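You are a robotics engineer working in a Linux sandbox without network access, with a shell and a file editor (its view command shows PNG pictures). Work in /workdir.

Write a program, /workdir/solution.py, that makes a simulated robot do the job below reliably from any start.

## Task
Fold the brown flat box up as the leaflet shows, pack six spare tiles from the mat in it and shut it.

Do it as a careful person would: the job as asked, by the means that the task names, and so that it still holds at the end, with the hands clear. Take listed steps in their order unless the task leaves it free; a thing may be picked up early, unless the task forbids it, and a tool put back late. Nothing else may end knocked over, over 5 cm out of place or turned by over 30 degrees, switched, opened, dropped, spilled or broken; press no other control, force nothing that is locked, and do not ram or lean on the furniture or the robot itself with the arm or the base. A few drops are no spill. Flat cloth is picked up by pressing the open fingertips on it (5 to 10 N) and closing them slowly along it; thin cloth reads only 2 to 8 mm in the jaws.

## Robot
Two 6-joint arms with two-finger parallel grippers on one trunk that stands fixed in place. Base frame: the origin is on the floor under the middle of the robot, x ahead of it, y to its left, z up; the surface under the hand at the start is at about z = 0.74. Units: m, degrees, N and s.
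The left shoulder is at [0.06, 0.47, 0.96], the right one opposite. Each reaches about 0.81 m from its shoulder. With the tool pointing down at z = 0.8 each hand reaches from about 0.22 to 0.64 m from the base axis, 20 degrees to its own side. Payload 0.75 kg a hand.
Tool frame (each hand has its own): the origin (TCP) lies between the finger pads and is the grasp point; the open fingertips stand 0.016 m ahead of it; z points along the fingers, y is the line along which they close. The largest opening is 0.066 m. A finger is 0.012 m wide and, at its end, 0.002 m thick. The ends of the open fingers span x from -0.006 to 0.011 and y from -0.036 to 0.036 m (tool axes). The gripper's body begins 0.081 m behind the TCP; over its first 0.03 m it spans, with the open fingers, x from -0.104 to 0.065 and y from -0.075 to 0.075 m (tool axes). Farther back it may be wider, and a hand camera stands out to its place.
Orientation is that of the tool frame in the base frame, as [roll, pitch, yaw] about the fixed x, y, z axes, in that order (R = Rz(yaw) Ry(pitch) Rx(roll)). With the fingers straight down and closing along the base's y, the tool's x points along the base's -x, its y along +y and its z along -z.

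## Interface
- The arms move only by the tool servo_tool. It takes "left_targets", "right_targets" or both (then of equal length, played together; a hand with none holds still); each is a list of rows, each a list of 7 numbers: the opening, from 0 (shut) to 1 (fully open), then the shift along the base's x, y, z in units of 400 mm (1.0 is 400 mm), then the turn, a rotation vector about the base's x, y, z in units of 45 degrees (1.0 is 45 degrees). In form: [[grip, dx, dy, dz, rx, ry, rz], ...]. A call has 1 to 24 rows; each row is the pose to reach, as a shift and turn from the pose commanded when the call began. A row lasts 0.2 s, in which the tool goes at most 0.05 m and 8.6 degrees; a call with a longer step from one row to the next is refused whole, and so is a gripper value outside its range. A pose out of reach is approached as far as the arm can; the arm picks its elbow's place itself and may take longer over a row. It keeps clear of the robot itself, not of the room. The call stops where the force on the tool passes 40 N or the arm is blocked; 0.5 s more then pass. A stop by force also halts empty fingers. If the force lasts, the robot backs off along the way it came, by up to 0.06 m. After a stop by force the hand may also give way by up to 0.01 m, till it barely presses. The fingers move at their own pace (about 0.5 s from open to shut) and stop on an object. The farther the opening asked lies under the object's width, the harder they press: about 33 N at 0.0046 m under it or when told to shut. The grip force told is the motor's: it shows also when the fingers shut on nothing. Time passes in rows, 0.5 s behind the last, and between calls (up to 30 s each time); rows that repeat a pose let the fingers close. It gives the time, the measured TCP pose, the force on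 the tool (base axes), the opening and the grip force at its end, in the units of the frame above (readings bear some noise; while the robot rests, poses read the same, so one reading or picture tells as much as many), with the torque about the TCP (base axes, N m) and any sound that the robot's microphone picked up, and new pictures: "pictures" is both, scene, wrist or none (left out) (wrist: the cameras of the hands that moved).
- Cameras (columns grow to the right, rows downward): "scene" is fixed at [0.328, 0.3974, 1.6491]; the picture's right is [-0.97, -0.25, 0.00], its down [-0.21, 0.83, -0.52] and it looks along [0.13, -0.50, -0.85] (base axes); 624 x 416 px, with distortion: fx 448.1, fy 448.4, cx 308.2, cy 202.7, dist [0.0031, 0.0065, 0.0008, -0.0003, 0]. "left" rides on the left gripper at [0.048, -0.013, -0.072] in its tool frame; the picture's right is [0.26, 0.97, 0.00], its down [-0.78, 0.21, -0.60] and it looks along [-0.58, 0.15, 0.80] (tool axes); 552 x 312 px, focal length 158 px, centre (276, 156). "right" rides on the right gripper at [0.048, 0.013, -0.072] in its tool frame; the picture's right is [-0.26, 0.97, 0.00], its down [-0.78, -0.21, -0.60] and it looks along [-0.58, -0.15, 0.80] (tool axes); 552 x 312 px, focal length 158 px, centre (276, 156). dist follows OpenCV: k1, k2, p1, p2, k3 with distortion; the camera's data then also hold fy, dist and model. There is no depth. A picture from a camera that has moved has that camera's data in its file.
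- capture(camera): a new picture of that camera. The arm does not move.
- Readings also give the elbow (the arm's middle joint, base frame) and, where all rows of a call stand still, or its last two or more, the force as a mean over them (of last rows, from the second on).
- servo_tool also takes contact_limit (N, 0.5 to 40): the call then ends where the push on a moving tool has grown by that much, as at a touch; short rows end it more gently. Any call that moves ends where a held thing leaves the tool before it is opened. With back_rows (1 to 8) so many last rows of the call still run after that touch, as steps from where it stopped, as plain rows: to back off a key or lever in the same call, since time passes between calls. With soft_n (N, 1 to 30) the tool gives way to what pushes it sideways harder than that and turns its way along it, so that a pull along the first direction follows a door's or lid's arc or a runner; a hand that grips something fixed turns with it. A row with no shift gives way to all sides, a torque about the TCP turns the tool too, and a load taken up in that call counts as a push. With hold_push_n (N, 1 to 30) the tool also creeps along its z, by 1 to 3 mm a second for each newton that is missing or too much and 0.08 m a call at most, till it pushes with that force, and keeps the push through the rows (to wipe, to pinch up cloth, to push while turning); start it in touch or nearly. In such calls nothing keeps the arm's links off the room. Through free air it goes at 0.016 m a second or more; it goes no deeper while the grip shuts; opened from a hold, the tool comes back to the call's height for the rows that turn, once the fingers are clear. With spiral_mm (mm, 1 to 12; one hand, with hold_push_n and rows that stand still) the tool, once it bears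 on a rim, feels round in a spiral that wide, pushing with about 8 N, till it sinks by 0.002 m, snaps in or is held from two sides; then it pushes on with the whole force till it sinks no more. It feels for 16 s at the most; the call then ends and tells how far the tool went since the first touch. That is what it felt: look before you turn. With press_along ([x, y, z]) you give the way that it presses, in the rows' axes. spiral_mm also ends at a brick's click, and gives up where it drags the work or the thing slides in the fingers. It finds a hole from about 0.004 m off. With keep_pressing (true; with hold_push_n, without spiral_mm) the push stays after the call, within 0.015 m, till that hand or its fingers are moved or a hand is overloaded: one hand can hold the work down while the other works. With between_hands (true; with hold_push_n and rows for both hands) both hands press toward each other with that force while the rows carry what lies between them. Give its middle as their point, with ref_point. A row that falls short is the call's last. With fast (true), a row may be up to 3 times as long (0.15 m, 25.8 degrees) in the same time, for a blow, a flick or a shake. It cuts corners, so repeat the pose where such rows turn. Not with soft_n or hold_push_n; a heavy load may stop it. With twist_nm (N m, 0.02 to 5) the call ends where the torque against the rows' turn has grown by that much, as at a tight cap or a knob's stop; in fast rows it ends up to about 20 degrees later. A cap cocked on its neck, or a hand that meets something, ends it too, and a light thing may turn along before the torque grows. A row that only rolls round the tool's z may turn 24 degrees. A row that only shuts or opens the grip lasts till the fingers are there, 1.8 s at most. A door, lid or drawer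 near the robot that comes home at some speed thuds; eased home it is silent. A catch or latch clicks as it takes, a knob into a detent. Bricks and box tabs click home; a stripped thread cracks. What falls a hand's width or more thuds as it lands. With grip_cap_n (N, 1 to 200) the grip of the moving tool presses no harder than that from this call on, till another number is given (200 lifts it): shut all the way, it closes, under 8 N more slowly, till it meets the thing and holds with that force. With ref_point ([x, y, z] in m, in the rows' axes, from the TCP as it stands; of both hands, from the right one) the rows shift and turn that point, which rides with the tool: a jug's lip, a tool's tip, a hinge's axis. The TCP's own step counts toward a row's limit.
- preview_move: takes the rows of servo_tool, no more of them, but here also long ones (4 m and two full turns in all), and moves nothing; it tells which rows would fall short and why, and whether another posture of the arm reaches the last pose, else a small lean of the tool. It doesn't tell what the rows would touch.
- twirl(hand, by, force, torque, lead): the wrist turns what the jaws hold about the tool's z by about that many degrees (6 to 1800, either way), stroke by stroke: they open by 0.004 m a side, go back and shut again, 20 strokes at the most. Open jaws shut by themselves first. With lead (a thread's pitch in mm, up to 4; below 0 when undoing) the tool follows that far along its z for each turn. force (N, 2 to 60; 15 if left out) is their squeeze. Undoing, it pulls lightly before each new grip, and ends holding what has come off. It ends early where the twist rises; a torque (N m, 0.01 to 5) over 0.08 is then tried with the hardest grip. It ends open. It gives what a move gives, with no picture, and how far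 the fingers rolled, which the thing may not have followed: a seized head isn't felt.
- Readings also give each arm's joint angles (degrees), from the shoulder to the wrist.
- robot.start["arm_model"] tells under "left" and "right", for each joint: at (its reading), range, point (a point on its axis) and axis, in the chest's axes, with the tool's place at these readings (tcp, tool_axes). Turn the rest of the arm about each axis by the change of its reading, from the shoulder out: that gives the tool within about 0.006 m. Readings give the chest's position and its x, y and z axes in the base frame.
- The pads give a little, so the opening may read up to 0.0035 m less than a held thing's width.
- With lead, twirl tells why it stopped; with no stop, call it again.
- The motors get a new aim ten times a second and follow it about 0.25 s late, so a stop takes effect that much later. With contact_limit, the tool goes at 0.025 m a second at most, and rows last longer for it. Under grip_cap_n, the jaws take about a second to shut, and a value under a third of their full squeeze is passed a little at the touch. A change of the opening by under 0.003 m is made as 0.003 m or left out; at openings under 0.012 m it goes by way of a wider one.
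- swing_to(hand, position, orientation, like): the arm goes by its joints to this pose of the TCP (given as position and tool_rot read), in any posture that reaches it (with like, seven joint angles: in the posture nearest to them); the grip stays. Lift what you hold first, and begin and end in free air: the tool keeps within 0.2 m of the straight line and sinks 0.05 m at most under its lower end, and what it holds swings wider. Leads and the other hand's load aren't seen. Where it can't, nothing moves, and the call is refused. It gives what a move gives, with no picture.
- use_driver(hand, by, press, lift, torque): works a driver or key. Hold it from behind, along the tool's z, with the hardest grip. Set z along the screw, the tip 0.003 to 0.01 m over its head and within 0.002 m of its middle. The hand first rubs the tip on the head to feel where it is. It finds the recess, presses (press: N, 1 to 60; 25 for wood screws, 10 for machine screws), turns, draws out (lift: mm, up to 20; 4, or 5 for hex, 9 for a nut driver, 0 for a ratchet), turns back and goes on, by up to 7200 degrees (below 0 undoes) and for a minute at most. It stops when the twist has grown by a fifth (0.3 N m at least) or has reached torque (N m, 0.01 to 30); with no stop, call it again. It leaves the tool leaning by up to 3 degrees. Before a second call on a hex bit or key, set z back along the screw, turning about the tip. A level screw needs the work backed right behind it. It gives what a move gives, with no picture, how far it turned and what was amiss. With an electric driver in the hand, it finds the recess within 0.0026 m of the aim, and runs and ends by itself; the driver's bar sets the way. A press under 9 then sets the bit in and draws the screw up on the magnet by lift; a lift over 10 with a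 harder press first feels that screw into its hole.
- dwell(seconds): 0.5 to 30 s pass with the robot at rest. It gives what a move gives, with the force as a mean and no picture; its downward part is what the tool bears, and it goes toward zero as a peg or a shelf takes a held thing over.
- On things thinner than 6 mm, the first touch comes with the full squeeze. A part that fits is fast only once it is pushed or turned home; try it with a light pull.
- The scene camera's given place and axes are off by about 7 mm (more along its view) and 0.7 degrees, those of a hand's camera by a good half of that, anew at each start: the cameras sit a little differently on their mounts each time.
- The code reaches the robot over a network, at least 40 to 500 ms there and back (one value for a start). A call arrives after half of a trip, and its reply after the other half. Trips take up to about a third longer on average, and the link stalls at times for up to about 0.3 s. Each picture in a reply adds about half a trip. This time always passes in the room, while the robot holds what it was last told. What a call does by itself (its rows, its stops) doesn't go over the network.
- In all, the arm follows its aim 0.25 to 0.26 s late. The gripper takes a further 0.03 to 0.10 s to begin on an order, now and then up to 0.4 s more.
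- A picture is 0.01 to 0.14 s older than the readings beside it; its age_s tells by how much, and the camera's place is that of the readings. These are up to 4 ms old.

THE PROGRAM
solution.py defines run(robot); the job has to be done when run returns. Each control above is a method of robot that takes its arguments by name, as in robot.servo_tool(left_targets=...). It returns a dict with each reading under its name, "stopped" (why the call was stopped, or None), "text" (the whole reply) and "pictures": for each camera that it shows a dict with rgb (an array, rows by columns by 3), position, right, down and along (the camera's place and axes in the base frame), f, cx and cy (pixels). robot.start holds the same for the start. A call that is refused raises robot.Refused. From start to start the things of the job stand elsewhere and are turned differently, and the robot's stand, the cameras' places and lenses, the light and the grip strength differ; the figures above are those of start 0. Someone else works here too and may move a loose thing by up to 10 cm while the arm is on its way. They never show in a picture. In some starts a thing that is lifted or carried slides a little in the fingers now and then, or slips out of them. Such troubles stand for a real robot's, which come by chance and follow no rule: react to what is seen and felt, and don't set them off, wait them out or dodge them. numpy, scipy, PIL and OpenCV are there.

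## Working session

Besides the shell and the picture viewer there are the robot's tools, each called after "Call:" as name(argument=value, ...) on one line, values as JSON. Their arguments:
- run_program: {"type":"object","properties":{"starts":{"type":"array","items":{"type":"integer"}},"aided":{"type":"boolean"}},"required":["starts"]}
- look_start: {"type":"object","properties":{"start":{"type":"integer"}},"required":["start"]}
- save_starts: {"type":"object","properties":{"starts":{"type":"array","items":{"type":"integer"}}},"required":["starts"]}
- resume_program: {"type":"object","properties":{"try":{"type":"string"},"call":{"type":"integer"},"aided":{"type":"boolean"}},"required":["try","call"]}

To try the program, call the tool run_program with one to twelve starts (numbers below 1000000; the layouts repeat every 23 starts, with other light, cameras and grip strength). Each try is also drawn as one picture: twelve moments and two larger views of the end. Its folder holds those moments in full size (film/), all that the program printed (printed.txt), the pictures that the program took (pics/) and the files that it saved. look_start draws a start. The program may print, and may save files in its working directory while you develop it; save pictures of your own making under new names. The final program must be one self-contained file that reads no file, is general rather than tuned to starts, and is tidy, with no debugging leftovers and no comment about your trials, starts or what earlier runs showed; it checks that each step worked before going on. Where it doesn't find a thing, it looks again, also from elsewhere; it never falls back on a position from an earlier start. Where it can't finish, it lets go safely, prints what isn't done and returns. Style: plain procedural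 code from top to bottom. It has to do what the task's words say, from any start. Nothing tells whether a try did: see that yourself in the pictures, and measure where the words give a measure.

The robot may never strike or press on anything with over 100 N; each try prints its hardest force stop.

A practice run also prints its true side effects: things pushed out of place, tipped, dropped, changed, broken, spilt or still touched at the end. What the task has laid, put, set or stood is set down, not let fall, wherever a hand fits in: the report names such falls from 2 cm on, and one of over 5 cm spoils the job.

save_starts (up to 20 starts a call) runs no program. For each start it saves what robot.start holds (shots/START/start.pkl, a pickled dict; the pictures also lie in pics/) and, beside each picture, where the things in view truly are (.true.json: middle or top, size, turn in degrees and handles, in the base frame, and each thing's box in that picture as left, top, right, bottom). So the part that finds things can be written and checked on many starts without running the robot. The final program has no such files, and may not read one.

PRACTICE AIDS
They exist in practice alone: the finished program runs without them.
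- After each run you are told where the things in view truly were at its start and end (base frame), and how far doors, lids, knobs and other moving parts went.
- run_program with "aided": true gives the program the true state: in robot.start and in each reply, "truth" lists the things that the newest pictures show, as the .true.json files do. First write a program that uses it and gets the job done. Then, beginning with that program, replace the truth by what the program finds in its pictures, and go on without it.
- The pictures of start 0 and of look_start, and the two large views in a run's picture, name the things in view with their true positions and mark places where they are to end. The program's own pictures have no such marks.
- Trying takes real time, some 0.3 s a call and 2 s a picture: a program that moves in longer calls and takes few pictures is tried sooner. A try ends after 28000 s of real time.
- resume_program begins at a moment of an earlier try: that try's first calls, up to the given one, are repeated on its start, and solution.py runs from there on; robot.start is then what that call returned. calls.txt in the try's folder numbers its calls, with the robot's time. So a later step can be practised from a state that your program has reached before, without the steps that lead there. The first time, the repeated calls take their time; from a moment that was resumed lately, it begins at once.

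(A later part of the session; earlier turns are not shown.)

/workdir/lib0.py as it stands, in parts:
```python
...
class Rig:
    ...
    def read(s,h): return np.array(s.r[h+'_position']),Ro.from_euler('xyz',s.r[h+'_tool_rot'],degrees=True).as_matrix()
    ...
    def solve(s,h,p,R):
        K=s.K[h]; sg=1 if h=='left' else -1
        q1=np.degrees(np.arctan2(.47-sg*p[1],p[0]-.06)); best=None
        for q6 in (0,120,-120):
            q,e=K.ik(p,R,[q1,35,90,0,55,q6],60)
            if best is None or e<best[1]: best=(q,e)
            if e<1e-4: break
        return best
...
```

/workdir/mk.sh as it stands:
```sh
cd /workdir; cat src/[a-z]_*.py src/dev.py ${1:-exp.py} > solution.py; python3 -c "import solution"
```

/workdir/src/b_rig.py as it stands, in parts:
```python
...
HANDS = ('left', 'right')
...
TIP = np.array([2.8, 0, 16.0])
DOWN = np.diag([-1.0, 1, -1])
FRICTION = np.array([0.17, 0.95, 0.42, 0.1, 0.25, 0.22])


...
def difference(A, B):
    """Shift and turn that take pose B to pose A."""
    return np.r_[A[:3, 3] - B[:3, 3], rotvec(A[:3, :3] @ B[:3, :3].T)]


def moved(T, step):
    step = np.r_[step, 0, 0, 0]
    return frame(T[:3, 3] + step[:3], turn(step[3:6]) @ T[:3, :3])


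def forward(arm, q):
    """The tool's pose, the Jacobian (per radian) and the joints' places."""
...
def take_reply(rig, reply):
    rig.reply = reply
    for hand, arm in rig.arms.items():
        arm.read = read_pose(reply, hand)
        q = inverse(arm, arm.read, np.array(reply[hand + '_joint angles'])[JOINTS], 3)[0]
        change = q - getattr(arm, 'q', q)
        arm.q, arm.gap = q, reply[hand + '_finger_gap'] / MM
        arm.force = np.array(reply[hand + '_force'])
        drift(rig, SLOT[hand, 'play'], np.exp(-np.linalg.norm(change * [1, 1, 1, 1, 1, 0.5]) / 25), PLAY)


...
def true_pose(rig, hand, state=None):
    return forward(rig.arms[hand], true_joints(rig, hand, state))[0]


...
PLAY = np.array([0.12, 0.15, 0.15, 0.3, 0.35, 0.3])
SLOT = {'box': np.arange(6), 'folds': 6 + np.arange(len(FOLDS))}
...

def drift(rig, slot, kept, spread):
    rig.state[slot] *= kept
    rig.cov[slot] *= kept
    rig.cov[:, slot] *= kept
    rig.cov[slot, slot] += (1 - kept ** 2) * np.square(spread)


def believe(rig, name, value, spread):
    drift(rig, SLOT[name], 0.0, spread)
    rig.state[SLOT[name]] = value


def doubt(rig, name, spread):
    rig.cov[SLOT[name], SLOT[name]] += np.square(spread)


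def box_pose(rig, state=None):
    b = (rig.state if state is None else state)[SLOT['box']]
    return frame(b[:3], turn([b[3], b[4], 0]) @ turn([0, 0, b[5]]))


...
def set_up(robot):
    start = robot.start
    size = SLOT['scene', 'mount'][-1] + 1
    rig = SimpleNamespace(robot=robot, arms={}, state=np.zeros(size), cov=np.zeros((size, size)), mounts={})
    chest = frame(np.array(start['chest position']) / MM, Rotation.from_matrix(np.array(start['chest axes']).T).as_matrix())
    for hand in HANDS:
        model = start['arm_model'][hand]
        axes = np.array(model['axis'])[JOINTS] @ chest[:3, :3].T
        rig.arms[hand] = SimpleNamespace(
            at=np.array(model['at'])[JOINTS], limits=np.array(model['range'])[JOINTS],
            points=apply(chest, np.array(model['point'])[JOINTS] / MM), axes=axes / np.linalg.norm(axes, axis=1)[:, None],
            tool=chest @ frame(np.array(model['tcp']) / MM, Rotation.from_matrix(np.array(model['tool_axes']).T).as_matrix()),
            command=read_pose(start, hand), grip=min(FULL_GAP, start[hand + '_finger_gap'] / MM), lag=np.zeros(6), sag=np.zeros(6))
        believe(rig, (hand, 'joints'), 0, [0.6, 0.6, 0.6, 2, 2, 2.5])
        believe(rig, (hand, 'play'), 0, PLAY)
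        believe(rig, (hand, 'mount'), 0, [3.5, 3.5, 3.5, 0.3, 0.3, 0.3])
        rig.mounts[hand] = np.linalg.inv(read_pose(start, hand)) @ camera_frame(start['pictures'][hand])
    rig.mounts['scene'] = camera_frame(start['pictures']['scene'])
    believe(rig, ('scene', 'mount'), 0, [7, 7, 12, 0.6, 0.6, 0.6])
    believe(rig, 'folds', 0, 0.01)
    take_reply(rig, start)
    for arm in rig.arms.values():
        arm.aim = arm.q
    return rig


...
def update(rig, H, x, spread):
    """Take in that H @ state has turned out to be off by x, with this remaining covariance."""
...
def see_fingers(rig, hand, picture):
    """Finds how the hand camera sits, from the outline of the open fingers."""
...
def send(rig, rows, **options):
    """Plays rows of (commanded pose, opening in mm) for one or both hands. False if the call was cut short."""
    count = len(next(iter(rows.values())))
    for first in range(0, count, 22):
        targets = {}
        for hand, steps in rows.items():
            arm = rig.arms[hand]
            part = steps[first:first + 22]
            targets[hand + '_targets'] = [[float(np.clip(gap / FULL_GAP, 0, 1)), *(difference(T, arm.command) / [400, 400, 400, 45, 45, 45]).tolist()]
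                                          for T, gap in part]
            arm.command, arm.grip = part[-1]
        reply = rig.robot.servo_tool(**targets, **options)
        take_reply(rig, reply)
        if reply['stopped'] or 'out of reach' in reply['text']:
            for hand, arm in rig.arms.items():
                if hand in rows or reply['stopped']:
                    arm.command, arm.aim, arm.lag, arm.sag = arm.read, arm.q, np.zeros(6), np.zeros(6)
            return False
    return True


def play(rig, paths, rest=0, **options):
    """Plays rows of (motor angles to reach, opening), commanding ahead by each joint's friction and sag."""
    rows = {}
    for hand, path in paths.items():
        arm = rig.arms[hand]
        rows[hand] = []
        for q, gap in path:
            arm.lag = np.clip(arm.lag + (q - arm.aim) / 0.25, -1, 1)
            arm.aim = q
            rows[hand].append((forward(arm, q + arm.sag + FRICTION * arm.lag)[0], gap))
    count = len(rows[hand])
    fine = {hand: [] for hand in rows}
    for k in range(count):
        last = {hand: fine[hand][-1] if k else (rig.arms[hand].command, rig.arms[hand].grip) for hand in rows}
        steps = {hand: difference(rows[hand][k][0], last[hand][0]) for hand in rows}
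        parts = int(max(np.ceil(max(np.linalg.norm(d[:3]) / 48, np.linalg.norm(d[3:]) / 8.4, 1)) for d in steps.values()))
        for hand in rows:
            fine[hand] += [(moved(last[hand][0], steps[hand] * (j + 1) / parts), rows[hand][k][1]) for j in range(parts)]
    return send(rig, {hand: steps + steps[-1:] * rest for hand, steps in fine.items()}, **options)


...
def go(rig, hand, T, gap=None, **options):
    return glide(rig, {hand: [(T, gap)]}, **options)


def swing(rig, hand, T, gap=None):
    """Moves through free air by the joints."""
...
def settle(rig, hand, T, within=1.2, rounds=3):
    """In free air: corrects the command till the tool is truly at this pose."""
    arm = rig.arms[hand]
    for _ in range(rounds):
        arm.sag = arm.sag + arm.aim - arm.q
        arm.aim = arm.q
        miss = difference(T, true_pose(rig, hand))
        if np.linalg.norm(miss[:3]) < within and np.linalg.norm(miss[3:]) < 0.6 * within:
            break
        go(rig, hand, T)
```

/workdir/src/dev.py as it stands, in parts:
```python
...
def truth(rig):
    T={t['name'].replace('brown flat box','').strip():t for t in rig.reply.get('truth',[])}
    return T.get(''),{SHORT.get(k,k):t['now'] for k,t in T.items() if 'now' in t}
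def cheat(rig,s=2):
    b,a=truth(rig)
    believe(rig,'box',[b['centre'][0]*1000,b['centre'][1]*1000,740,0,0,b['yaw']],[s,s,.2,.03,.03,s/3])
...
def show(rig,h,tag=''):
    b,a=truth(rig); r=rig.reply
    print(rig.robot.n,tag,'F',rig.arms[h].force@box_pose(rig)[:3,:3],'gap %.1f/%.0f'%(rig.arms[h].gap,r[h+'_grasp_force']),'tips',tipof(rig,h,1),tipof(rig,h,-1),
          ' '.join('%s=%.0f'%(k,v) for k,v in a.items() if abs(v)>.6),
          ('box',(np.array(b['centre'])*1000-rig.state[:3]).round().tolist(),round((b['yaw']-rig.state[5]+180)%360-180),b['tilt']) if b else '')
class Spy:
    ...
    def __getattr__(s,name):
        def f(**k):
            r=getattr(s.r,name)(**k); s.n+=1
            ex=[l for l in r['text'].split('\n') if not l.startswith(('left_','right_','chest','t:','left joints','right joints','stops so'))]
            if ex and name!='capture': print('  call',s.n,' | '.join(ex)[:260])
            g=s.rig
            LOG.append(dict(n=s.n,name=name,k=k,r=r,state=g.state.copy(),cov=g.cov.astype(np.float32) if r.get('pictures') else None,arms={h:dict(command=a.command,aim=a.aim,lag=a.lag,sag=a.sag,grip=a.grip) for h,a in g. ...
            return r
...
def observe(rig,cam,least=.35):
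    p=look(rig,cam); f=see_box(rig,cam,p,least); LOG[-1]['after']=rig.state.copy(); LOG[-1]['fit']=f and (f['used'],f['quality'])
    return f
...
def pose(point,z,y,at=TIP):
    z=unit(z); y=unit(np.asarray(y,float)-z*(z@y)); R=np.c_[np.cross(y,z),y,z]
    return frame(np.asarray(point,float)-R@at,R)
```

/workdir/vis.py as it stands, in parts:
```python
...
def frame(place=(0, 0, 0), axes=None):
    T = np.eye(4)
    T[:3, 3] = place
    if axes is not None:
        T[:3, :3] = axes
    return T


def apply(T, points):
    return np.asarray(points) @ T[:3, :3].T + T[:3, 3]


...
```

```bash
cd /workdir && python3 - <<'E'
s=open('src/b_rig.py').read()
s=s.replace("FRICTION = np.array([0.17, 0.95, 0.42, 0.1, 0.25, 0.22])\n",'''# How far the tool trails its command: per joint by friction, by the hand's weight and by chance, then a fixed offset.
TRAIL = {'left': [0.18, 1.35, 0.55, 0.17, 0.22, 0.17, 0, -0.2, -0.1, -0.7, 0, 0] + [0] * 6 + [0, 0, -5, -0.4, 0.9, 0],
         'right': [0.2, 1.05, 0.5, 0.2, 0.25, 0.3, 0, -0.3, -0.1, -0.65, 0, 0] + [0] * 6 + [0, 0, -11, 1.3, 0.9, 0]}
TRAIL_SPREAD = np.array([0.04, 0.15, 0.08, 0.05, 0.05, 0.06, 0, 0.2, 0.2, 0.2, 0.4, 0] + [0.08, 0.2, 0.25, 0.2, 0.2, 0.2] + [1.5, 1.5, 4, 0.3, 0.3, 0.3])
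CHANCE = np.arange(12, 18)
''')
s=s.replace("lag=np.zeros(6), sag=np.zeros(6))","lag=np.zeros(6),\n            trail=np.array(TRAIL[hand], float), trail_cov=np.diag(TRAIL_SPREAD ** 2))")
s=s.replace("        arm.q, arm.gap = q, reply","        arm.q, arm.change, arm.gap = q, change, reply")
s=s.replace('''        drift(rig, SLOT[hand, 'play'], np.exp(-np.linalg.norm(change * [1, 1, 1, 1, 1, 0.5]) / 25), PLAY)
''','''        kept = np.exp(-np.linalg.norm(change * [1, 1, 1, 1, 1, 0.5]) / 25)
        drift(rig.state, rig.cov, SLOT[hand, 'play'], kept, PLAY)
        drift(arm.trail, arm.trail_cov, CHANCE, kept, TRAIL_SPREAD[CHANCE])
''')
s=s.replace('''def drift(rig, slot, kept, spread):
    rig.state[slot] *= kept
    rig.cov[slot] *= kept
    rig.cov[:, slot] *= kept
    rig.cov[slot, slot] +=''','''def drift(state, cov, slot, kept, spread):
    state[slot] *= kept
    cov[slot] *= kept
    cov[:, slot] *= kept
    cov[slot, slot] +=''').replace("drift(rig, SLOT[name]","drift(rig.state, rig.cov, SLOT[name]")
s=s.replace('''                    arm.command, arm.aim, arm.lag, arm.sag = arm.read, arm.q, np.zeros(6), np.zeros(6)
''','''                    arm.command, arm.aim = arm.read, arm.q
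                    drift(arm.trail, arm.trail_cov, np.arange(18, 24), 0.0, [8, 8, 8, 1.5, 1.5, 1.5])
''')
s=s.replace("def play(rig, paths",'''def trail_terms(arm, q):
    T, J, points = forward(arm, q)
    weight = (np.cross(apply(T, (0, 0, -110)) - points, (0, 0, -0.01)) * J[3:].T).sum(1)
    J[:3] = np.radians(J[:3])
    offset = np.eye(6)
    offset[3:, 3:] = T[:3, :3]
    return T, np.hstack([J * arm.lag, J * weight, J, offset])


def learn_trail(arm):
    """After a move through free air: learns from how far the tool came to rest off its command."""
    T, H = trail_terms(arm, arm.q)
    J = H[:, CHANCE]
    noise = 0.05 + np.where(arm.change * arm.lag > 0.1, 0, 0.25 * arm.trail[:6])
    gain = np.linalg.solve(H @ arm.trail_cov @ H.T + (J * noise ** 2) @ J.T + 0.01 * np.eye(6), H @ arm.trail_cov).T
    arm.trail = arm.trail + gain @ (difference(arm.command, T) - H @ arm.trail)
    arm.trail_cov = arm.trail_cov - gain @ H @ arm.trail_cov + np.diag(np.isin(np.arange(24), CHANCE) * 0.04 ** 2)
    arm.aim = arm.q


def play(rig, paths''')
s=s.replace("            rows[hand].append((forward(arm, q + arm.sag + FRICTION * arm.lag)[0], gap))","            T, H = trail_terms(arm, q)\n            rows[hand].append((moved(T, H @ arm.trail), gap))")
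s=s.replace("np.clip(arm.lag + (q - arm.aim) / 0.25, -1, 1)","np.clip(arm.lag + (q - arm.aim) / 0.08, -1, 1)")
s=s.replace('''        arm.sag = arm.sag + arm.aim - arm.q
        arm.aim = arm.q
''','''        learn_trail(arm)
''')
open('src/b_rig.py','w').write(s)
s=open('src/dev.py').read().replace("sag=a.sag","trail=a.trail.copy()")
open('src/dev.py','w').write(s)
E
cat > exp.py <<'E'
def experiment(rig):
    cheat(rig); h='right'; arm=rig.arms[h]
    for k in HANDS: see_fingers(rig,k,rig.robot.start['pictures'][k])
    swing(rig,'left',frame([300,400,1000],DOWN))
    def T(xi,zi,gap,ang,y=0):
        a=np.radians(ang); return box_pose(rig)@pose([xi,y,zi],[np.sin(a),0,-np.cos(a)],[-np.cos(a),0,-np.sin(a)],TIP+[0,gap/2,0])
    def at(P,g=None,f=swing):
        f(rig,h,P,g); e=[np.linalg.norm(difference(true_pose(rig,h),P)[:3])]
        for i in range(2): settle(rig,h,P,rounds=1); e.append(np.linalg.norm(difference(true_pose(rig,h),P)[:3]))
        T1=true_pose(rig,h); f=observe(rig,h); print(np.array(e),f and (f['used'],round(f['quality'],2)),difference(true_pose(rig,h),T1))
    at(T(0,90,66,0),66); at(T(40,60,66,25)); at(T(96,25,60,-3),60); at(T(96,8,60,-3),60,go)
    def M(*a,g=None,f=6,pic=0,**k):
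        if f: k.update(hold_push_n=f,press_along=[0,0,-1])
        go(rig,h,T(*a),a[2] if g is None else g,pace=(4,3),rest=2,**k)
        if pic:
            doubt(rig,'box',[2,2,0,0,0,1]); believe(rig,'sideR',truth(rig)[1].get('sideR',a[3]),4); f=observe(rig,h); print('  fit',f and (f['used'],round(f['quality'],2)),rig.state[SLOT['sideR']].round(1))
        show(rig,h,str(a))
    M(96,2,60,-3,f=0,grip_cap_n=12)
    M(96,0,60,-3,f=0,pic=1)
    M(98,0,47,-3,g=40,f=0)
    M(98,0,47,-3,g=30,f=0,pic=1)
    M(98,0,47,5,g=30,f=0)
    M(98,0,46,15,g=30,f=0,pic=1)
    M(97,0,45,30,g=30,f=0,pic=1)
    M(97,0,45,45,g=30,f=0,pic=1)
    M(97,0,44,55,g=30,f=0,pic=1)
    M(97,0,60,50,f=0)
    M(90,0,60,0,f=0,pic=1)
E
sh mk.sh
```

```text
(no output)
```

Call:
run_program(starts=[17], aided=true)

```text
start 17: the program ran to its end; ended at 52 s after 32 calls; force stops 0; side effects: tile box is still touched; picture: runs/016_start17/film.png
truly, at the start (base frame, m): brown flat box middle [0.373, -0.13, 0.741], turned -95.0 degrees; spare tile middle [0.373, 0.157, 0.757], turned 130.0 degrees; brown flat box inside top [0.375, -0.131, 0.743], turned -95.0 degrees; spare tile middle [0.493, 0.158, 0.757], turned 137.0 degrees; spare tile middle [0.553, 0.219, 0.757], turned 139.0 degrees; spare tile middle [0.433, 0.098, 0.757], turned 132.0 degrees; spare tile middle [0.433, 0.217, 0.757], turned 142.0 degrees; spare tile middle [0.493, 0.278, 0.757], turned 129.0 degrees; brown flat box left side middle [0.383, -0.008, 0.741], turned to 0.0 degrees (shut 90.0, open 0.0); brown flat box left front ear middle [0.286, 0.0, 0.741], turned to -0.0 degrees (shut 90.0, open 0.0); brown flat box front wall middle [0.277, -0.122, 0.741], turned to -0.0 degrees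 (shut 90.0, open 0.0); mat middle [0.463, 0.188, 0.744], turned 135.0 degrees; brown flat box wall top middle [0.253, -0.12, 0.741], turned to -0.0 degrees (shut 90.0, open 0.0); brown flat box left back ear middle [0.478, -0.016, 0.741], turned to 0.0 degrees (shut 90.0, open 0.0); brown flat box inner wall middle [0.228, -0.118, 0.741], turned to 0.0 degrees (shut 90.0, open 0.0); brown flat box back wall middle [0.468, -0.138, 0.741], turned to -0.0 degrees (shut 90.0, open 0.0)
truly, at the end (base frame, m): brown flat box middle [0.38, -0.103, 0.741], turned -97.0 degrees; spare tile middle [0.373, 0.157, 0.757], turned 130.0 degrees; brown flat box inside top [0.381, -0.104, 0.743], turned -97.0 degrees; spare tile middle [0.493, 0.158, 0.757], turned 137.0 degrees; spare tile middle [0.553, 0.219, 0.757], turned 139.0 degrees; spare tile middle [0.433, 0.098, 0.757], turned 132.0 degrees; spare tile middle [0.433, 0.218, 0.757], turned 142.0 degrees; spare tile middle [0.493, 0.278, 0.757], turned 129.0 degrees; brown flat box right side middle [0.366, -0.226, 0.742], turned to 0.0 degrees (shut 90.0, open 0.0); brown flat box right back ear middle [0.46, -0.236, 0.742], turned to 0.0 degrees (shut 90.0, open 0.0); brown flat box right front ear middle [0.268, -0.214, 0.742], turned to 0.0 degrees (shut 90.0, open 0.0); brown flat box back wall middle [0.475, -0.114, 0.742], turned to 0.0 degrees (shut 90.0, open 0.0); brown flat box front wall middle [0.285, -0.092, 0.742], turned to 0.0 degrees (shut 90.0, open 0.0); brown flat box wall top middle [0.26, -0.09, 0.742], turned to 0.0 degrees (shut 90.0, open 0.0); brown flat box right lid wing middle [0.555, -0.238, 0.742], turned to 0.0 degrees (shut 90.0, open 0.0); brown flat box inner wall middle [0.236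, -0.087, 0.742], turned to 0.0 degrees (shut 90.0, open 0.0)
truly, parts that move: brown flat box left side turns from 90 (shut) to 0 (open) degrees: 0 at the start, 0 to 0 on the way, 0 at the end; brown flat box left front ear turns from 90 (shut) to 0 (open) degrees: -0 at the start, -0 to -0 on the way, -0 at the end; brown flat box front wall turns from 90 (shut) to 0 (open) degrees: -0 at the start, -0 to -0 on the way, 0 at the end; brown flat box wall top turns from 90 (shut) to 0 (open) degrees: -0 at the start, -0 to -0 on the way, 0 at the end; brown flat box left back ear turns from 90 (shut) to 0 (open) degrees: 0 at the start, 0 to 0 on the way, 0 at the end; brown flat box inner wall turns from 90 (shut) to 0 (open) degrees: 0 at the start, 0 to 0 on the way, 0 at the end; brown flat box back wall turns from 90 (shut) to 0 (open) degrees: -0 at the start, -0 to -0 on the way, 0 at the end; brown flat box right side turns from 90 (shut) to 0 (open) degrees: 0 at the start, 0 to 0.2 on the way, 0 at the end
[1.9 1.8 2.4] (110, 0.71) [-0.8 -4.7 -0.3 -1.   0.7  2.7]
[1.4 0.5 0.5] (78, 0.7) [-0.2 -0.3 -0.2 -0.2  0.   0. ]
[1.4 1.1 1.1] (66, 0.72) [ 0.4  0.1 -0.1  0.1 -0.1 -0.2]
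[2.9 0.5 0.5] (58, 0.72) [ 0.3  0.2  0.3  0.1 -0.1 -0. ]
15 (96, 2, 60, -3) F [ 2.4 -1.8  3. ] gap 60.0/0 tips [95.3  2.2  3.2] [155.2   2.1  -0.1]  ('box', [1.0, -0.0, 1.0], 0, 0)
  fit (59, 0.71) 0.8
17 (96, 0, 60, -3) F [ 3.6 -3.1  7.5] gap 60.5/1 tips [95.3  2.2  3. ] [155.7   2.   -0.2]  ('box', [1.0, -0.0, 1.0], 0, 0)
18 (98, 0, 47, -3) F [3.  0.5 5.8] gap 45.3/5 tips [98.2  2.3  2.8] [143.5   2.2   0.4]  ('box', [1.0, 1.0, 1.0], 1, 0)
  fit (38, 0.7) 1.1
20 (98, 0, 47, -3) F [ 4.3 -2.6  7.5] gap 31.3/3 tips [112.4   2.5   2.6] [143.6   2.5   0.8]  ('box', [2.0, 1.0, 1.0], 0, 0)
21 (98, 0, 47, 5) F [ 5.1 -2.8  4.1] gap 29.9/0 tips [106.8   1.4   2.9] [136.6   1.3   5.6]  ('box', [2.0, 6.0, 1.0], 0, 0)
  fit (35, 0.73) -0.0
23 (98, 0, 46, 15) F [ 3.5 -2.3  3.2] gap 29.9/0 tips [112.3   0.9   3.9] [141.1   1.1  11.9]  ('box', [1.0, 2.0, 1.0], 1, 0)
  fit (46, 0.74) -0.1
25 (97, 0, 45, 30) F [ 4.2 -2.6  0.8] gap 30.1/0 tips [107.7  -0.5   5.3] [133.7  -0.3  20.4]  ('box', [1.0, 4.0, 2.0], 0, 0)
  fit (47, 0.75) 0.0
27 (97, 0, 45, 45) F [ 5.1 -3.   3.7] gap 29.9/0 tips [104.4  -0.4   5.7] [125.6  -0.3  26.8]  ('box', [1.0, 3.0, 2.0], 0, 0)
  fit (48, 0.74) -0.0
29 (97, 0, 44, 55) F [ 5.2 -3.   1.9] gap 30.1/0 tips [101.7  -0.7   6.1] [119.1  -0.5  30.6]  ('box', [0.0, 3.0, 2.0], 1, 0)
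30 (97, 0, 60, 50) F [-6.8  2.8  2.5] gap 59.8/0 tips [95.4  2.   5. ] [134.1   1.8  50.7]  ('box', [3.0, 7.0, 1.0], 0, 0)
  fit (57, 0.71) 1.1
32 (90, 0, 60, 0) F [-0.5  2.9  0.4] gap 60.0/0 tips [98.9  1.8  2.8] [158.9   1.4   2.9]  ('box', [3.0, 2.0, 1.0], 0, 0)
```

```bash
cd /workdir && cat > exp.py <<'E'
def experiment(rig):
    cheat(rig); h='right'; arm=rig.arms[h]
    for k in HANDS: see_fingers(rig,k,rig.robot.start['pictures'][k])
    swing(rig,'left',frame([300,400,1000],DOWN))
    def T(xi,zi,gap,ang,y=0):
        a=np.radians(ang); return box_pose(rig)@pose([xi,y,zi],[np.sin(a),0,-np.cos(a)],[-np.cos(a),0,-np.sin(a)],TIP+[0,gap/2,0])
    def at(P,g=None,f=swing,pic=1):
        f(rig,h,P,g); settle(rig,h,P,rounds=2)
        if pic: observe(rig,h)
    at(T(0,90,66,0),66); at(T(90,25,60,-3),60); at(T(90,8,60,-1.5),60,go,0)
    def M(*a,g=None,f=0,pic=0,**k):
        if f: k.update(hold_push_n=f,press_along=[0,0,-1])
        go(rig,h,T(*a),a[2] if g is None else g,pace=(4,3),rest=2,**k)
        if pic:
            doubt(rig,'box',[2,2,0,0,0,1]); believe(rig,'sideR',truth(rig)[1].get('sideR',a[3]),4); f=observe(rig,h); print('  fit',f and (f['used'],round(f['quality'],2)),rig.state[SLOT['sideR']].round(1))
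        show(rig,h,str(a))
    M(90,2,60,-1.5,grip_cap_n=5)
    M(90,-4,60,-1.5,pic=1)
    M(90,-4,55,-1.5,g=0)
    M(90,-4,55,-1.5,g=0,pic=1)
    M(90,-4,55,5,g=0)
    M(90,-4,54,15,g=0,pic=1)
    M(90,-4,52,30,g=0,pic=1)
    M(90,-4,50,45,g=0,pic=1)
    M(90,-4,48,55,g=0,pic=1)
    M(90,-4,60,50)
    M(90,-4,60,0,pic=1)
E
sh mk.sh
```

```text
(no output)
```

Call:
run_program(starts=[17], aided=true)

```text
start 17: the program ran to its end; ended at 46 s after 28 calls; force stops 0; side effects: tile box is still touched; picture: runs/017_start17/film.png
truly, at the start (base frame, m): brown flat box middle [0.373, -0.13, 0.741], turned -95.0 degrees; spare tile middle [0.373, 0.157, 0.757], turned 130.0 degrees; brown flat box inside top [0.375, -0.131, 0.743], turned -95.0 degrees; spare tile middle [0.493, 0.158, 0.757], turned 137.0 degrees; spare tile middle [0.553, 0.219, 0.757], turned 139.0 degrees; spare tile middle [0.433, 0.098, 0.757], turned 132.0 degrees; spare tile middle [0.433, 0.217, 0.757], turned 142.0 degrees; spare tile middle [0.493, 0.278, 0.757], turned 129.0 degrees; brown flat box left side middle [0.383, -0.008, 0.741], turned to 0.0 degrees (shut 90.0, open 0.0); brown flat box left front ear middle [0.286, 0.0, 0.741], turned to -0.0 degrees (shut 90.0, open 0.0); brown flat box front wall middle [0.277, -0.122, 0.741], turned to -0.0 degrees (shut 90.0, open 0.0); mat middle [0.463, 0.188, 0.744], turned 135.0 degrees; brown flat box wall top middle [0.253, -0.12, 0.741], turned to -0.0 degrees (shut 90.0, open 0.0); brown flat box left back ear middle [0.478, -0.016, 0.741], turned to 0.0 degrees (shut 90.0, open 0.0); brown flat box inner wall middle [0.228, -0.118, 0.741], turned to 0.0 degrees (shut 90.0, open 0.0);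 brown flat box back wall middle [0.468, -0.138, 0.741], turned to -0.0 degrees (shut 90.0, open 0.0)
truly, at the end (base frame, m): brown flat box middle [0.378, -0.134, 0.741], turned -94.0 degrees; spare tile middle [0.373, 0.157, 0.757], turned 130.0 degrees; brown flat box inside top [0.379, -0.134, 0.743], turned -94.0 degrees; spare tile middle [0.493, 0.158, 0.757], turned 137.0 degrees; spare tile middle [0.553, 0.219, 0.757], turned 139.0 degrees; spare tile middle [0.433, 0.098, 0.757], turned 132.0 degrees; spare tile middle [0.433, 0.217, 0.757], turned 142.0 degrees; spare tile middle [0.493, 0.278, 0.757], turned 129.0 degrees; brown flat box right side middle [0.37, -0.257, 0.742], turned to 0.2 degrees (shut 90.0, open 0.0); brown flat box right back ear middle [0.465, -0.262, 0.742], turned to 0.0 degrees (shut 90.0, open 0.0); brown flat box right front ear middle [0.272, -0.25, 0.742], turned to 0.0 degrees (shut 90.0, open 0.0); brown flat box back wall middle [0.473, -0.14, 0.742], turned to 0.0 degrees (shut 90.0, open 0.0); brown flat box front wall middle [0.282, -0.127, 0.742], turned to 0.0 degrees (shut 90.0, open 0.0); brown flat box wall top middle [0.257, -0.126, 0.742], turned to -0.0 degrees (shut 90.0, open 0.0); brown flat box right lid wing middle [0.559, -0.259, 0.742], turned to 0.0 degrees (shut 90.0, open 0.0); brown flat box inner wall middle [0.233, -0.124, 0.742], turned to -0.0 degrees (shut 90.0, open 0.0)
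truly, parts that move: brown flat box left side turns from 90 (shut) to 0 (open) degrees: 0 at the start, 0 to 0 on the way, 0 at the end; brown flat box left front ear turns from 90 (shut) to 0 (open) degrees: -0 at the start, -0 to -0 on the way, -0 at the end; brown flat box front wall turns from 90 (shut) to 0 (open) degrees: -0 at the start, -0 to -0 on the way, 0 at the end; brown flat box wall top turns from 90 (shut) to 0 (open) degrees: -0 at the start, -0 to -0 on the way, -0 at the end; brown flat box left back ear turns from 90 (shut) to 0 (open) degrees: 0 at the start, 0 to 0 on the way, 0 at the end; brown flat box inner wall turns from 90 (shut) to 0 (open) degrees: 0 at the start, 0 to 0 on the way, -0 at the end; brown flat box back wall turns from 90 (shut) to 0 (open) degrees: -0 at the start, -0 to -0 on the way, 0 at the end; brown flat box right side turns from 90 (shut) to 0 (open) degrees: 0 at the start, 0 to 0.8 on the way, 0.2 at the end
11 (90, 2, 60, -1.5) F [ 1.1  0.2 10.7] gap 59.8/0 tips [88.8  0.3  3.7] [148.6   0.7   1.7]  ('box', [1.0, -0.0, 1.0], 0, 0)
  fit (57, 0.72) 0.7
13 (90, -4, 60, -1.5) F [ 4.7 -4.8 19.6] gap 59.3/0 tips [89.9 -0.9  3.2] [149.2  -0.6   1.1]  ('box', [-0.0, -1.0, 1.0], 0, 0)
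14 (90, -4, 55, -1.5) F [ 7.9 -6.7 16.4] gap 54.5/3 tips [88.4  0.9  3.2] [142.8   1.5   1.6] sideR=1 ('box', [2.0, -0.0, 1.0], 1, 0)
  fit (56, 0.71) 2.0
16 (90, -4, 55, -1.5) F [ 6.3 -6.3 14.4] gap 54.5/3 tips [90.1 -0.3  3. ] [144.6  -0.1   1.5] sideR=1 ('box', [1.0, -1.0, 1.0], 1, 0)
17 (90, -4, 55, 5) F [-0.5 -2.4  8.5] gap 38.6/1 tips [92.9  1.1  3.2] [131.4   1.2   6.2]  ('box', [3.0, -1.0, 1.0], 1, 0)
  fit (20, 0.71) 0.8
19 (90, -4, 54, 15) F [ 1.5 -0.3  2.1] gap 6.4/0 tips [102.9  -1.7   2.8] [109.1  -1.7   4.4]  ('box', [1.0, -5.0, 2.0], 0, 0)
  fit (14, 0.72) -0.7
21 (90, -4, 52, 30) F [ 3.7 -3.3  1.1] gap 0.0/5 tips [111.8  -0.   10.7] [111.8  -0.   10.7]  ('box', [1.0, -5.0, 2.0], 0, 0)
  fit None 0.2
23 (90, -4, 50, 45) F [ 3.7 -3.4  0.8] gap 0.0/5 tips [107.6  -0.1  14.9] [107.6  -0.1  14.9]  ('box', [1.0, -5.0, 2.0], 0, 0)
  fit None 0.2
25 (90, -4, 48, 55) F [ 3.8 -3.2  1.9] gap 0.0/5 tips [103.5  -0.1  17.4] [103.5  -0.1  17.4]  ('box', [1.0, -5.0, 2.0], 0, 0)
26 (90, -4, 60, 50) F [-3.4  2.5  5.2] gap 58.9/0 tips [89.6  2.3  3.4] [127.5   2.   48.5]  ('box', [3.0, 0.0, 1.0], 0, 0)
  fit (57, 0.73) 1.0
28 (90, -4, 60, 0) F [0.5 1.6 6.1] gap 59.3/0 tips [92.8  1.3  3.2] [152.1   1.5   2.9]  ('box', [2.0, -2.0, 1.0], 0, 0)
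```

```bash
cd /workdir && cat > exp.py <<'E'
def experiment(rig):
    cheat(rig); h='right'; arm=rig.arms[h]
    for k in HANDS: see_fingers(rig,k,rig.robot.start['pictures'][k])
    swing(rig,'left',frame([300,400,1000],DOWN))
    def T(xi,zi,gap,ang,y=0):
        a=np.radians(ang); return box_pose(rig)@pose([xi,y,zi],[np.sin(a),0,-np.cos(a)],[-np.cos(a),0,-np.sin(a)],TIP+[0,gap/2,0])
    def at(P,g=None,f=swing,pic=1):
        f(rig,h,P,g); settle(rig,h,P,rounds=2)
        if pic: observe(rig,h)
    at(T(0,90,66,0),66)
    def M(*a,g=None,f=0,pic=0,q=0,**k):
        if f: k.update(hold_push_n=f,press_along=[0,0,-1])
        go(rig,h,T(*a),a[2] if g is None else g,pace=(4,2),rest=2,**k)
        if pic:
            doubt(rig,'box',[2,2,0,0,0,1]); believe(rig,'sideR',truth(rig)[1].get('sideR',a[3]),4); f=observe(rig,h); print('  fit',f and (f['used'],round(f['quality'],2)),rig.state[SLOT['sideR']].round(1))
        if not q: show(rig,h,str(a))
        return truth(rig)[1].get('sideR',0)
    for cap,dz,tilt in ((10,-5,-3),(15,-7,-3),(15,-7,-4.5),(22,-8,-3.5)):
        print('==',cap,dz,tilt); doubt(rig,'box',[5,5,0,0,0,2])
        at(T(90,25,60,-3),60,go); at(T(90,8,60,tilt),60,go,0)
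        M(90,2,60,tilt,grip_cap_n=cap,q=1)
        M(90,dz,60,tilt)
        M(90,dz,55,tilt,g=0)
        M(90,dz,55,2,g=0)
        if M(90,dz,55,7,g=0)>5:
            M(90,dz,54,15,g=0)
            M(90,dz,52,30,g=0,pic=1)
            M(90,dz,50,45,g=0,pic=1)
            M(90,dz,48,55,g=0,pic=1)
            M(90,dz,66,50)
            M(90,10,66,50)
            break
        M(90,15,60,0,q=1)
E
sh mk.sh
```

```text
(no output)
```

Call:
run_program(starts=[17], aided=true)

```text
start 17: the program ran to its end; ended at 43 s after 25 calls; force stops 0; side effects: none; picture: runs/018_start17/film.png
truly, at the start (base frame, m): brown flat box middle [0.373, -0.13, 0.741], turned -95.0 degrees; spare tile middle [0.373, 0.157, 0.757], turned 130.0 degrees; brown flat box inside top [0.375, -0.131, 0.743], turned -95.0 degrees; spare tile middle [0.493, 0.158, 0.757], turned 137.0 degrees; spare tile middle [0.553, 0.219, 0.757], turned 139.0 degrees; spare tile middle [0.433, 0.098, 0.757], turned 132.0 degrees; spare tile middle [0.433, 0.217, 0.757], turned 142.0 degrees; spare tile middle [0.493, 0.278, 0.757], turned 129.0 degrees; brown flat box left side middle [0.383, -0.008, 0.741], turned to 0.0 degrees (shut 90.0, open 0.0); brown flat box left front ear middle [0.286, 0.0, 0.741], turned to -0.0 degrees (shut 90.0, open 0.0); brown flat box front wall middle [0.277, -0.122, 0.741], turned to -0.0 degrees (shut 90.0, open 0.0); mat middle [0.463, 0.188, 0.744], turned 135.0 degrees; brown flat box wall top middle [0.253, -0.12, 0.741], turned to -0.0 degrees (shut 90.0, open 0.0); brown flat box left back ear middle [0.478, -0.016, 0.741], turned to 0.0 degrees (shut 90.0, open 0.0); brown flat box inner wall middle [0.228, -0.118, 0.741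], turned to 0.0 degrees (shut 90.0, open 0.0); brown flat box back wall middle [0.468, -0.138, 0.741], turned to -0.0 degrees (shut 90.0, open 0.0)
truly, at the end (base frame, m): brown flat box middle [0.375, -0.125, 0.742], turned -95.0 degrees; spare tile middle [0.373, 0.157, 0.757], turned 130.0 degrees; brown flat box inside top [0.376, -0.125, 0.743], turned -95.0 degrees; spare tile middle [0.493, 0.158, 0.757], turned 137.0 degrees; spare tile middle [0.553, 0.219, 0.757], turned 139.0 degrees; spare tile middle [0.433, 0.098, 0.757], turned 132.0 degrees; spare tile middle [0.433, 0.217, 0.757], turned 142.0 degrees; spare tile middle [0.493, 0.278, 0.757], turned 129.0 degrees; brown flat box right side middle [0.364, -0.247, 0.747], turned to 13.4 degrees (shut 90.0, open 0.0); brown flat box right back ear middle [0.459, -0.255, 0.746], turned to 0.0 degrees (shut 90.0, open 0.0); brown flat box right front ear middle [0.266, -0.238, 0.746], turned to 0.0 degrees (shut 90.0, open 0.0); brown flat box back wall middle [0.47, -0.133, 0.741], turned to -0.0 degrees (shut 90.0, open 0.0); brown flat box front wall middle [0.279, -0.116, 0.742], turned to 0.1 degrees (shut 90.0, open 0.0); brown flat box wall top middle [0.255, -0.114, 0.742], turned to -0.0 degrees (shut 90.0, open 0.0); brown flat box inner wall middle [0.23, -0.112, 0.742], turned to -0.0 degrees (shut 90.0, open 0.0); brown flat box right lid wing middle [0.553, -0.254, 0.742], turned to 0.0 degrees (shut 90.0, open 0.0)
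truly, parts that move: brown flat box left side turns from 90 (shut) to 0 (open) degrees: 0 at the start, 0 to 0 on the way, 0 at the end; brown flat box left front ear turns from 90 (shut) to 0 (open) degrees: -0 at the start, -0 to -0 on the way, -0 at the end; brown flat box front wall turns from 90 (shut) to 0 (open) degrees: -0 at the start, -0 to 0.1 on the way, 0.1 at the end; brown flat box wall top turns from 90 (shut) to 0 (open) degrees: -0 at the start, -0 to -0 on the way, -0 at the end; brown flat box left back ear turns from 90 (shut) to 0 (open) degrees: 0 at the start, 0 to 0 on the way, 0 at the end; brown flat box inner wall turns from 90 (shut) to 0 (open) degrees: 0 at the start, 0 to 0 on the way, -0 at the end; brown flat box back wall turns from 90 (shut) to 0 (open) degrees: -0 at the start, -0 to -0 on the way, -0 at the end; brown flat box right side turns from 90 (shut) to 0 (open) degrees: 0 at the start, 0 to 22.7 on the way, 13.4 at the end
== 10 -5 -3
13 (90, -5, 60, -3) F [ 7.3 -6.8 19.8] gap 60.7/2 tips [86.3  4.3  3.7] [146.9   4.5  -0. ]  ('box', [1.0, 0.0, 1.0], 0, 0)
14 (90, -5, 55, -3) F [ 7.  -2.6 14.7] gap 54.1/9 tips [89.7  4.6  3.1] [143.7   4.5   0.1]  ('box', [1.0, 0.0, 1.0], 0, 0)
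15 (90, -5, 55, 2) F [ 6.5 -3.9 13.1] gap 53.6/8 tips [89.5  4.6  3.3] [143.1   4.5   4.8] sideR=6 ('box', [1.0, 0.0, 1.0], 0, 0)
16 (90, -5, 55, 7) F [ 5.3 -2.5 11.8] gap 53.4/9 tips [89.2  4.6  3.1] [142.2   4.5   9.2] sideR=13 ('box', [1.0, 0.0, 1.0], 0, 0)
17 (90, -5, 54, 15) F [ 6.8 -3.  14. ] gap 52.7/9 tips [89.1  4.6  3.2] [140.1   4.4  16.5] sideR=23 ('box', [1.0, 0.0, 1.0], 0, 0)
  fit (45, 0.76) 13.2
19 (90, -5, 52, 30) F [ 2.6 -0.4  6.2] gap 36.6/0 tips [95.4  2.3  3.8] [127.1   2.   22.2] sideR=13 ('box', [1.0, 2.0, 1.0], 0, 0)
  fit None 13.4
21 (90, -5, 50, 45) F [ 4.6 -2.4  1.5] gap 0.0/26 tips [107.3   0.3  13.7] [107.3   0.3  13.7] sideR=13 ('box', [-0.0, -0.0, 2.0], 0, 0)
  fit None 13.4
23 (90, -5, 48, 55) F [ 4.8 -2.9  2. ] gap 0.0/26 tips [104.4   0.6  15.1] [104.4   0.6  15.1] sideR=13 ('box', [-0.0, -0.0, 2.0], 0, 0)
24 (90, -5, 66, 50) F [-3.7  2.9  7. ] gap 64.9/0 tips [88.2  4.4  4. ] [130.3   4.   53.4] sideR=13 ('box', [4.0, 7.0, 1.0], 0, 0)
25 (90, 10, 66, 50) F [-4.3  2.9 -2.9] gap 65.8/0 tips [91.6 -0.4  8.6] [133.7  -0.3  59.2] sideR=13 ('box', [3.0, 6.0, 2.0], 0, 0)
```

```bash
cd /workdir && cat > exp.py <<'E'
def experiment(rig):
    cheat(rig); h='right'; arm=rig.arms[h]
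    for k in HANDS: see_fingers(rig,k,rig.robot.start['pictures'][k])
    swing(rig,'left',frame([300,400,1000],DOWN))
    S=1 if np.sin(np.radians(rig.state[5]))<-.6 else -1; N='sideR' if S>0 else 'sideL'
    def T(xi,zi,gap,ang,y=0):
        a=np.radians(ang); return box_pose(rig)@pose([S*xi,y,zi],[S*np.sin(a),0,-np.cos(a)],[-np.cos(a),0,-S*np.sin(a)],TIP+[0,S*gap/2,0])
    def at(P,g=None,f=swing,pic=1):
        f(rig,h,P,g); settle(rig,h,P,rounds=2)
        if pic: observe(rig,h)
    at(T(0,90,66,0),66)
    def M(*a,g=None,pic=0,q=0,**k):
        go(rig,h,T(*a),a[2] if g is None else g,pace=(4,3),rest=2,**k)
        if pic:
            doubt(rig,'box',[4,4,0,0,0,2]); believe(rig,N,truth(rig)[1].get(N,a[3]),4); f=observe(rig,h)
        if not q: show(rig,h,str(a))
        return truth(rig)[1].get(N,0)
    def wait(t):
        take_reply(rig,rig.robot.dwell(seconds=t)); print('  wait',t,truth(rig)[1].get(N))
    at(T(92,25,60,-3),60,go); at(T(92,8,60,-3),60,go,0)
    M(92,2,60,-3,grip_cap_n=10,q=1); M(92,-5,60,-3,q=1); M(92,-5,53,-3,g=0); M(92,-5,53,12,g=0)
    M(92,-5,60,12); wait(5); M(92,15,60,0,pic=1)
    at(T(96,8,60,-3),60,go,0); M(96,-5,60,-3,q=1); M(96,-5,49,-3,g=0); M(96,-5,49,20,g=0); M(96,-5,48,40,g=0); wait(5)
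    M(96,-5,60,40); wait(5); M(96,15,64,20,q=1); M(96,15,64,0,pic=1)
    at(T(96,8,60,0),60,go,0); M(96,-5,60,0,q=1); M(96,-5,40,0,g=0);M(96,-5,40,20,g=0); M(97,-5,20,20,g=0); M(99,-5,3,10,g=0,pic=1);
    M(99,-5,60,0); wait(5)
    M(99,-5,3,0,g=0); M(99,-5,3,30,g=0,pic=1); M(99,-5,60,0); wait(10)
    M(96,60,60,0,pic=1)
E
sh mk.sh
```

```text
(no output)
```

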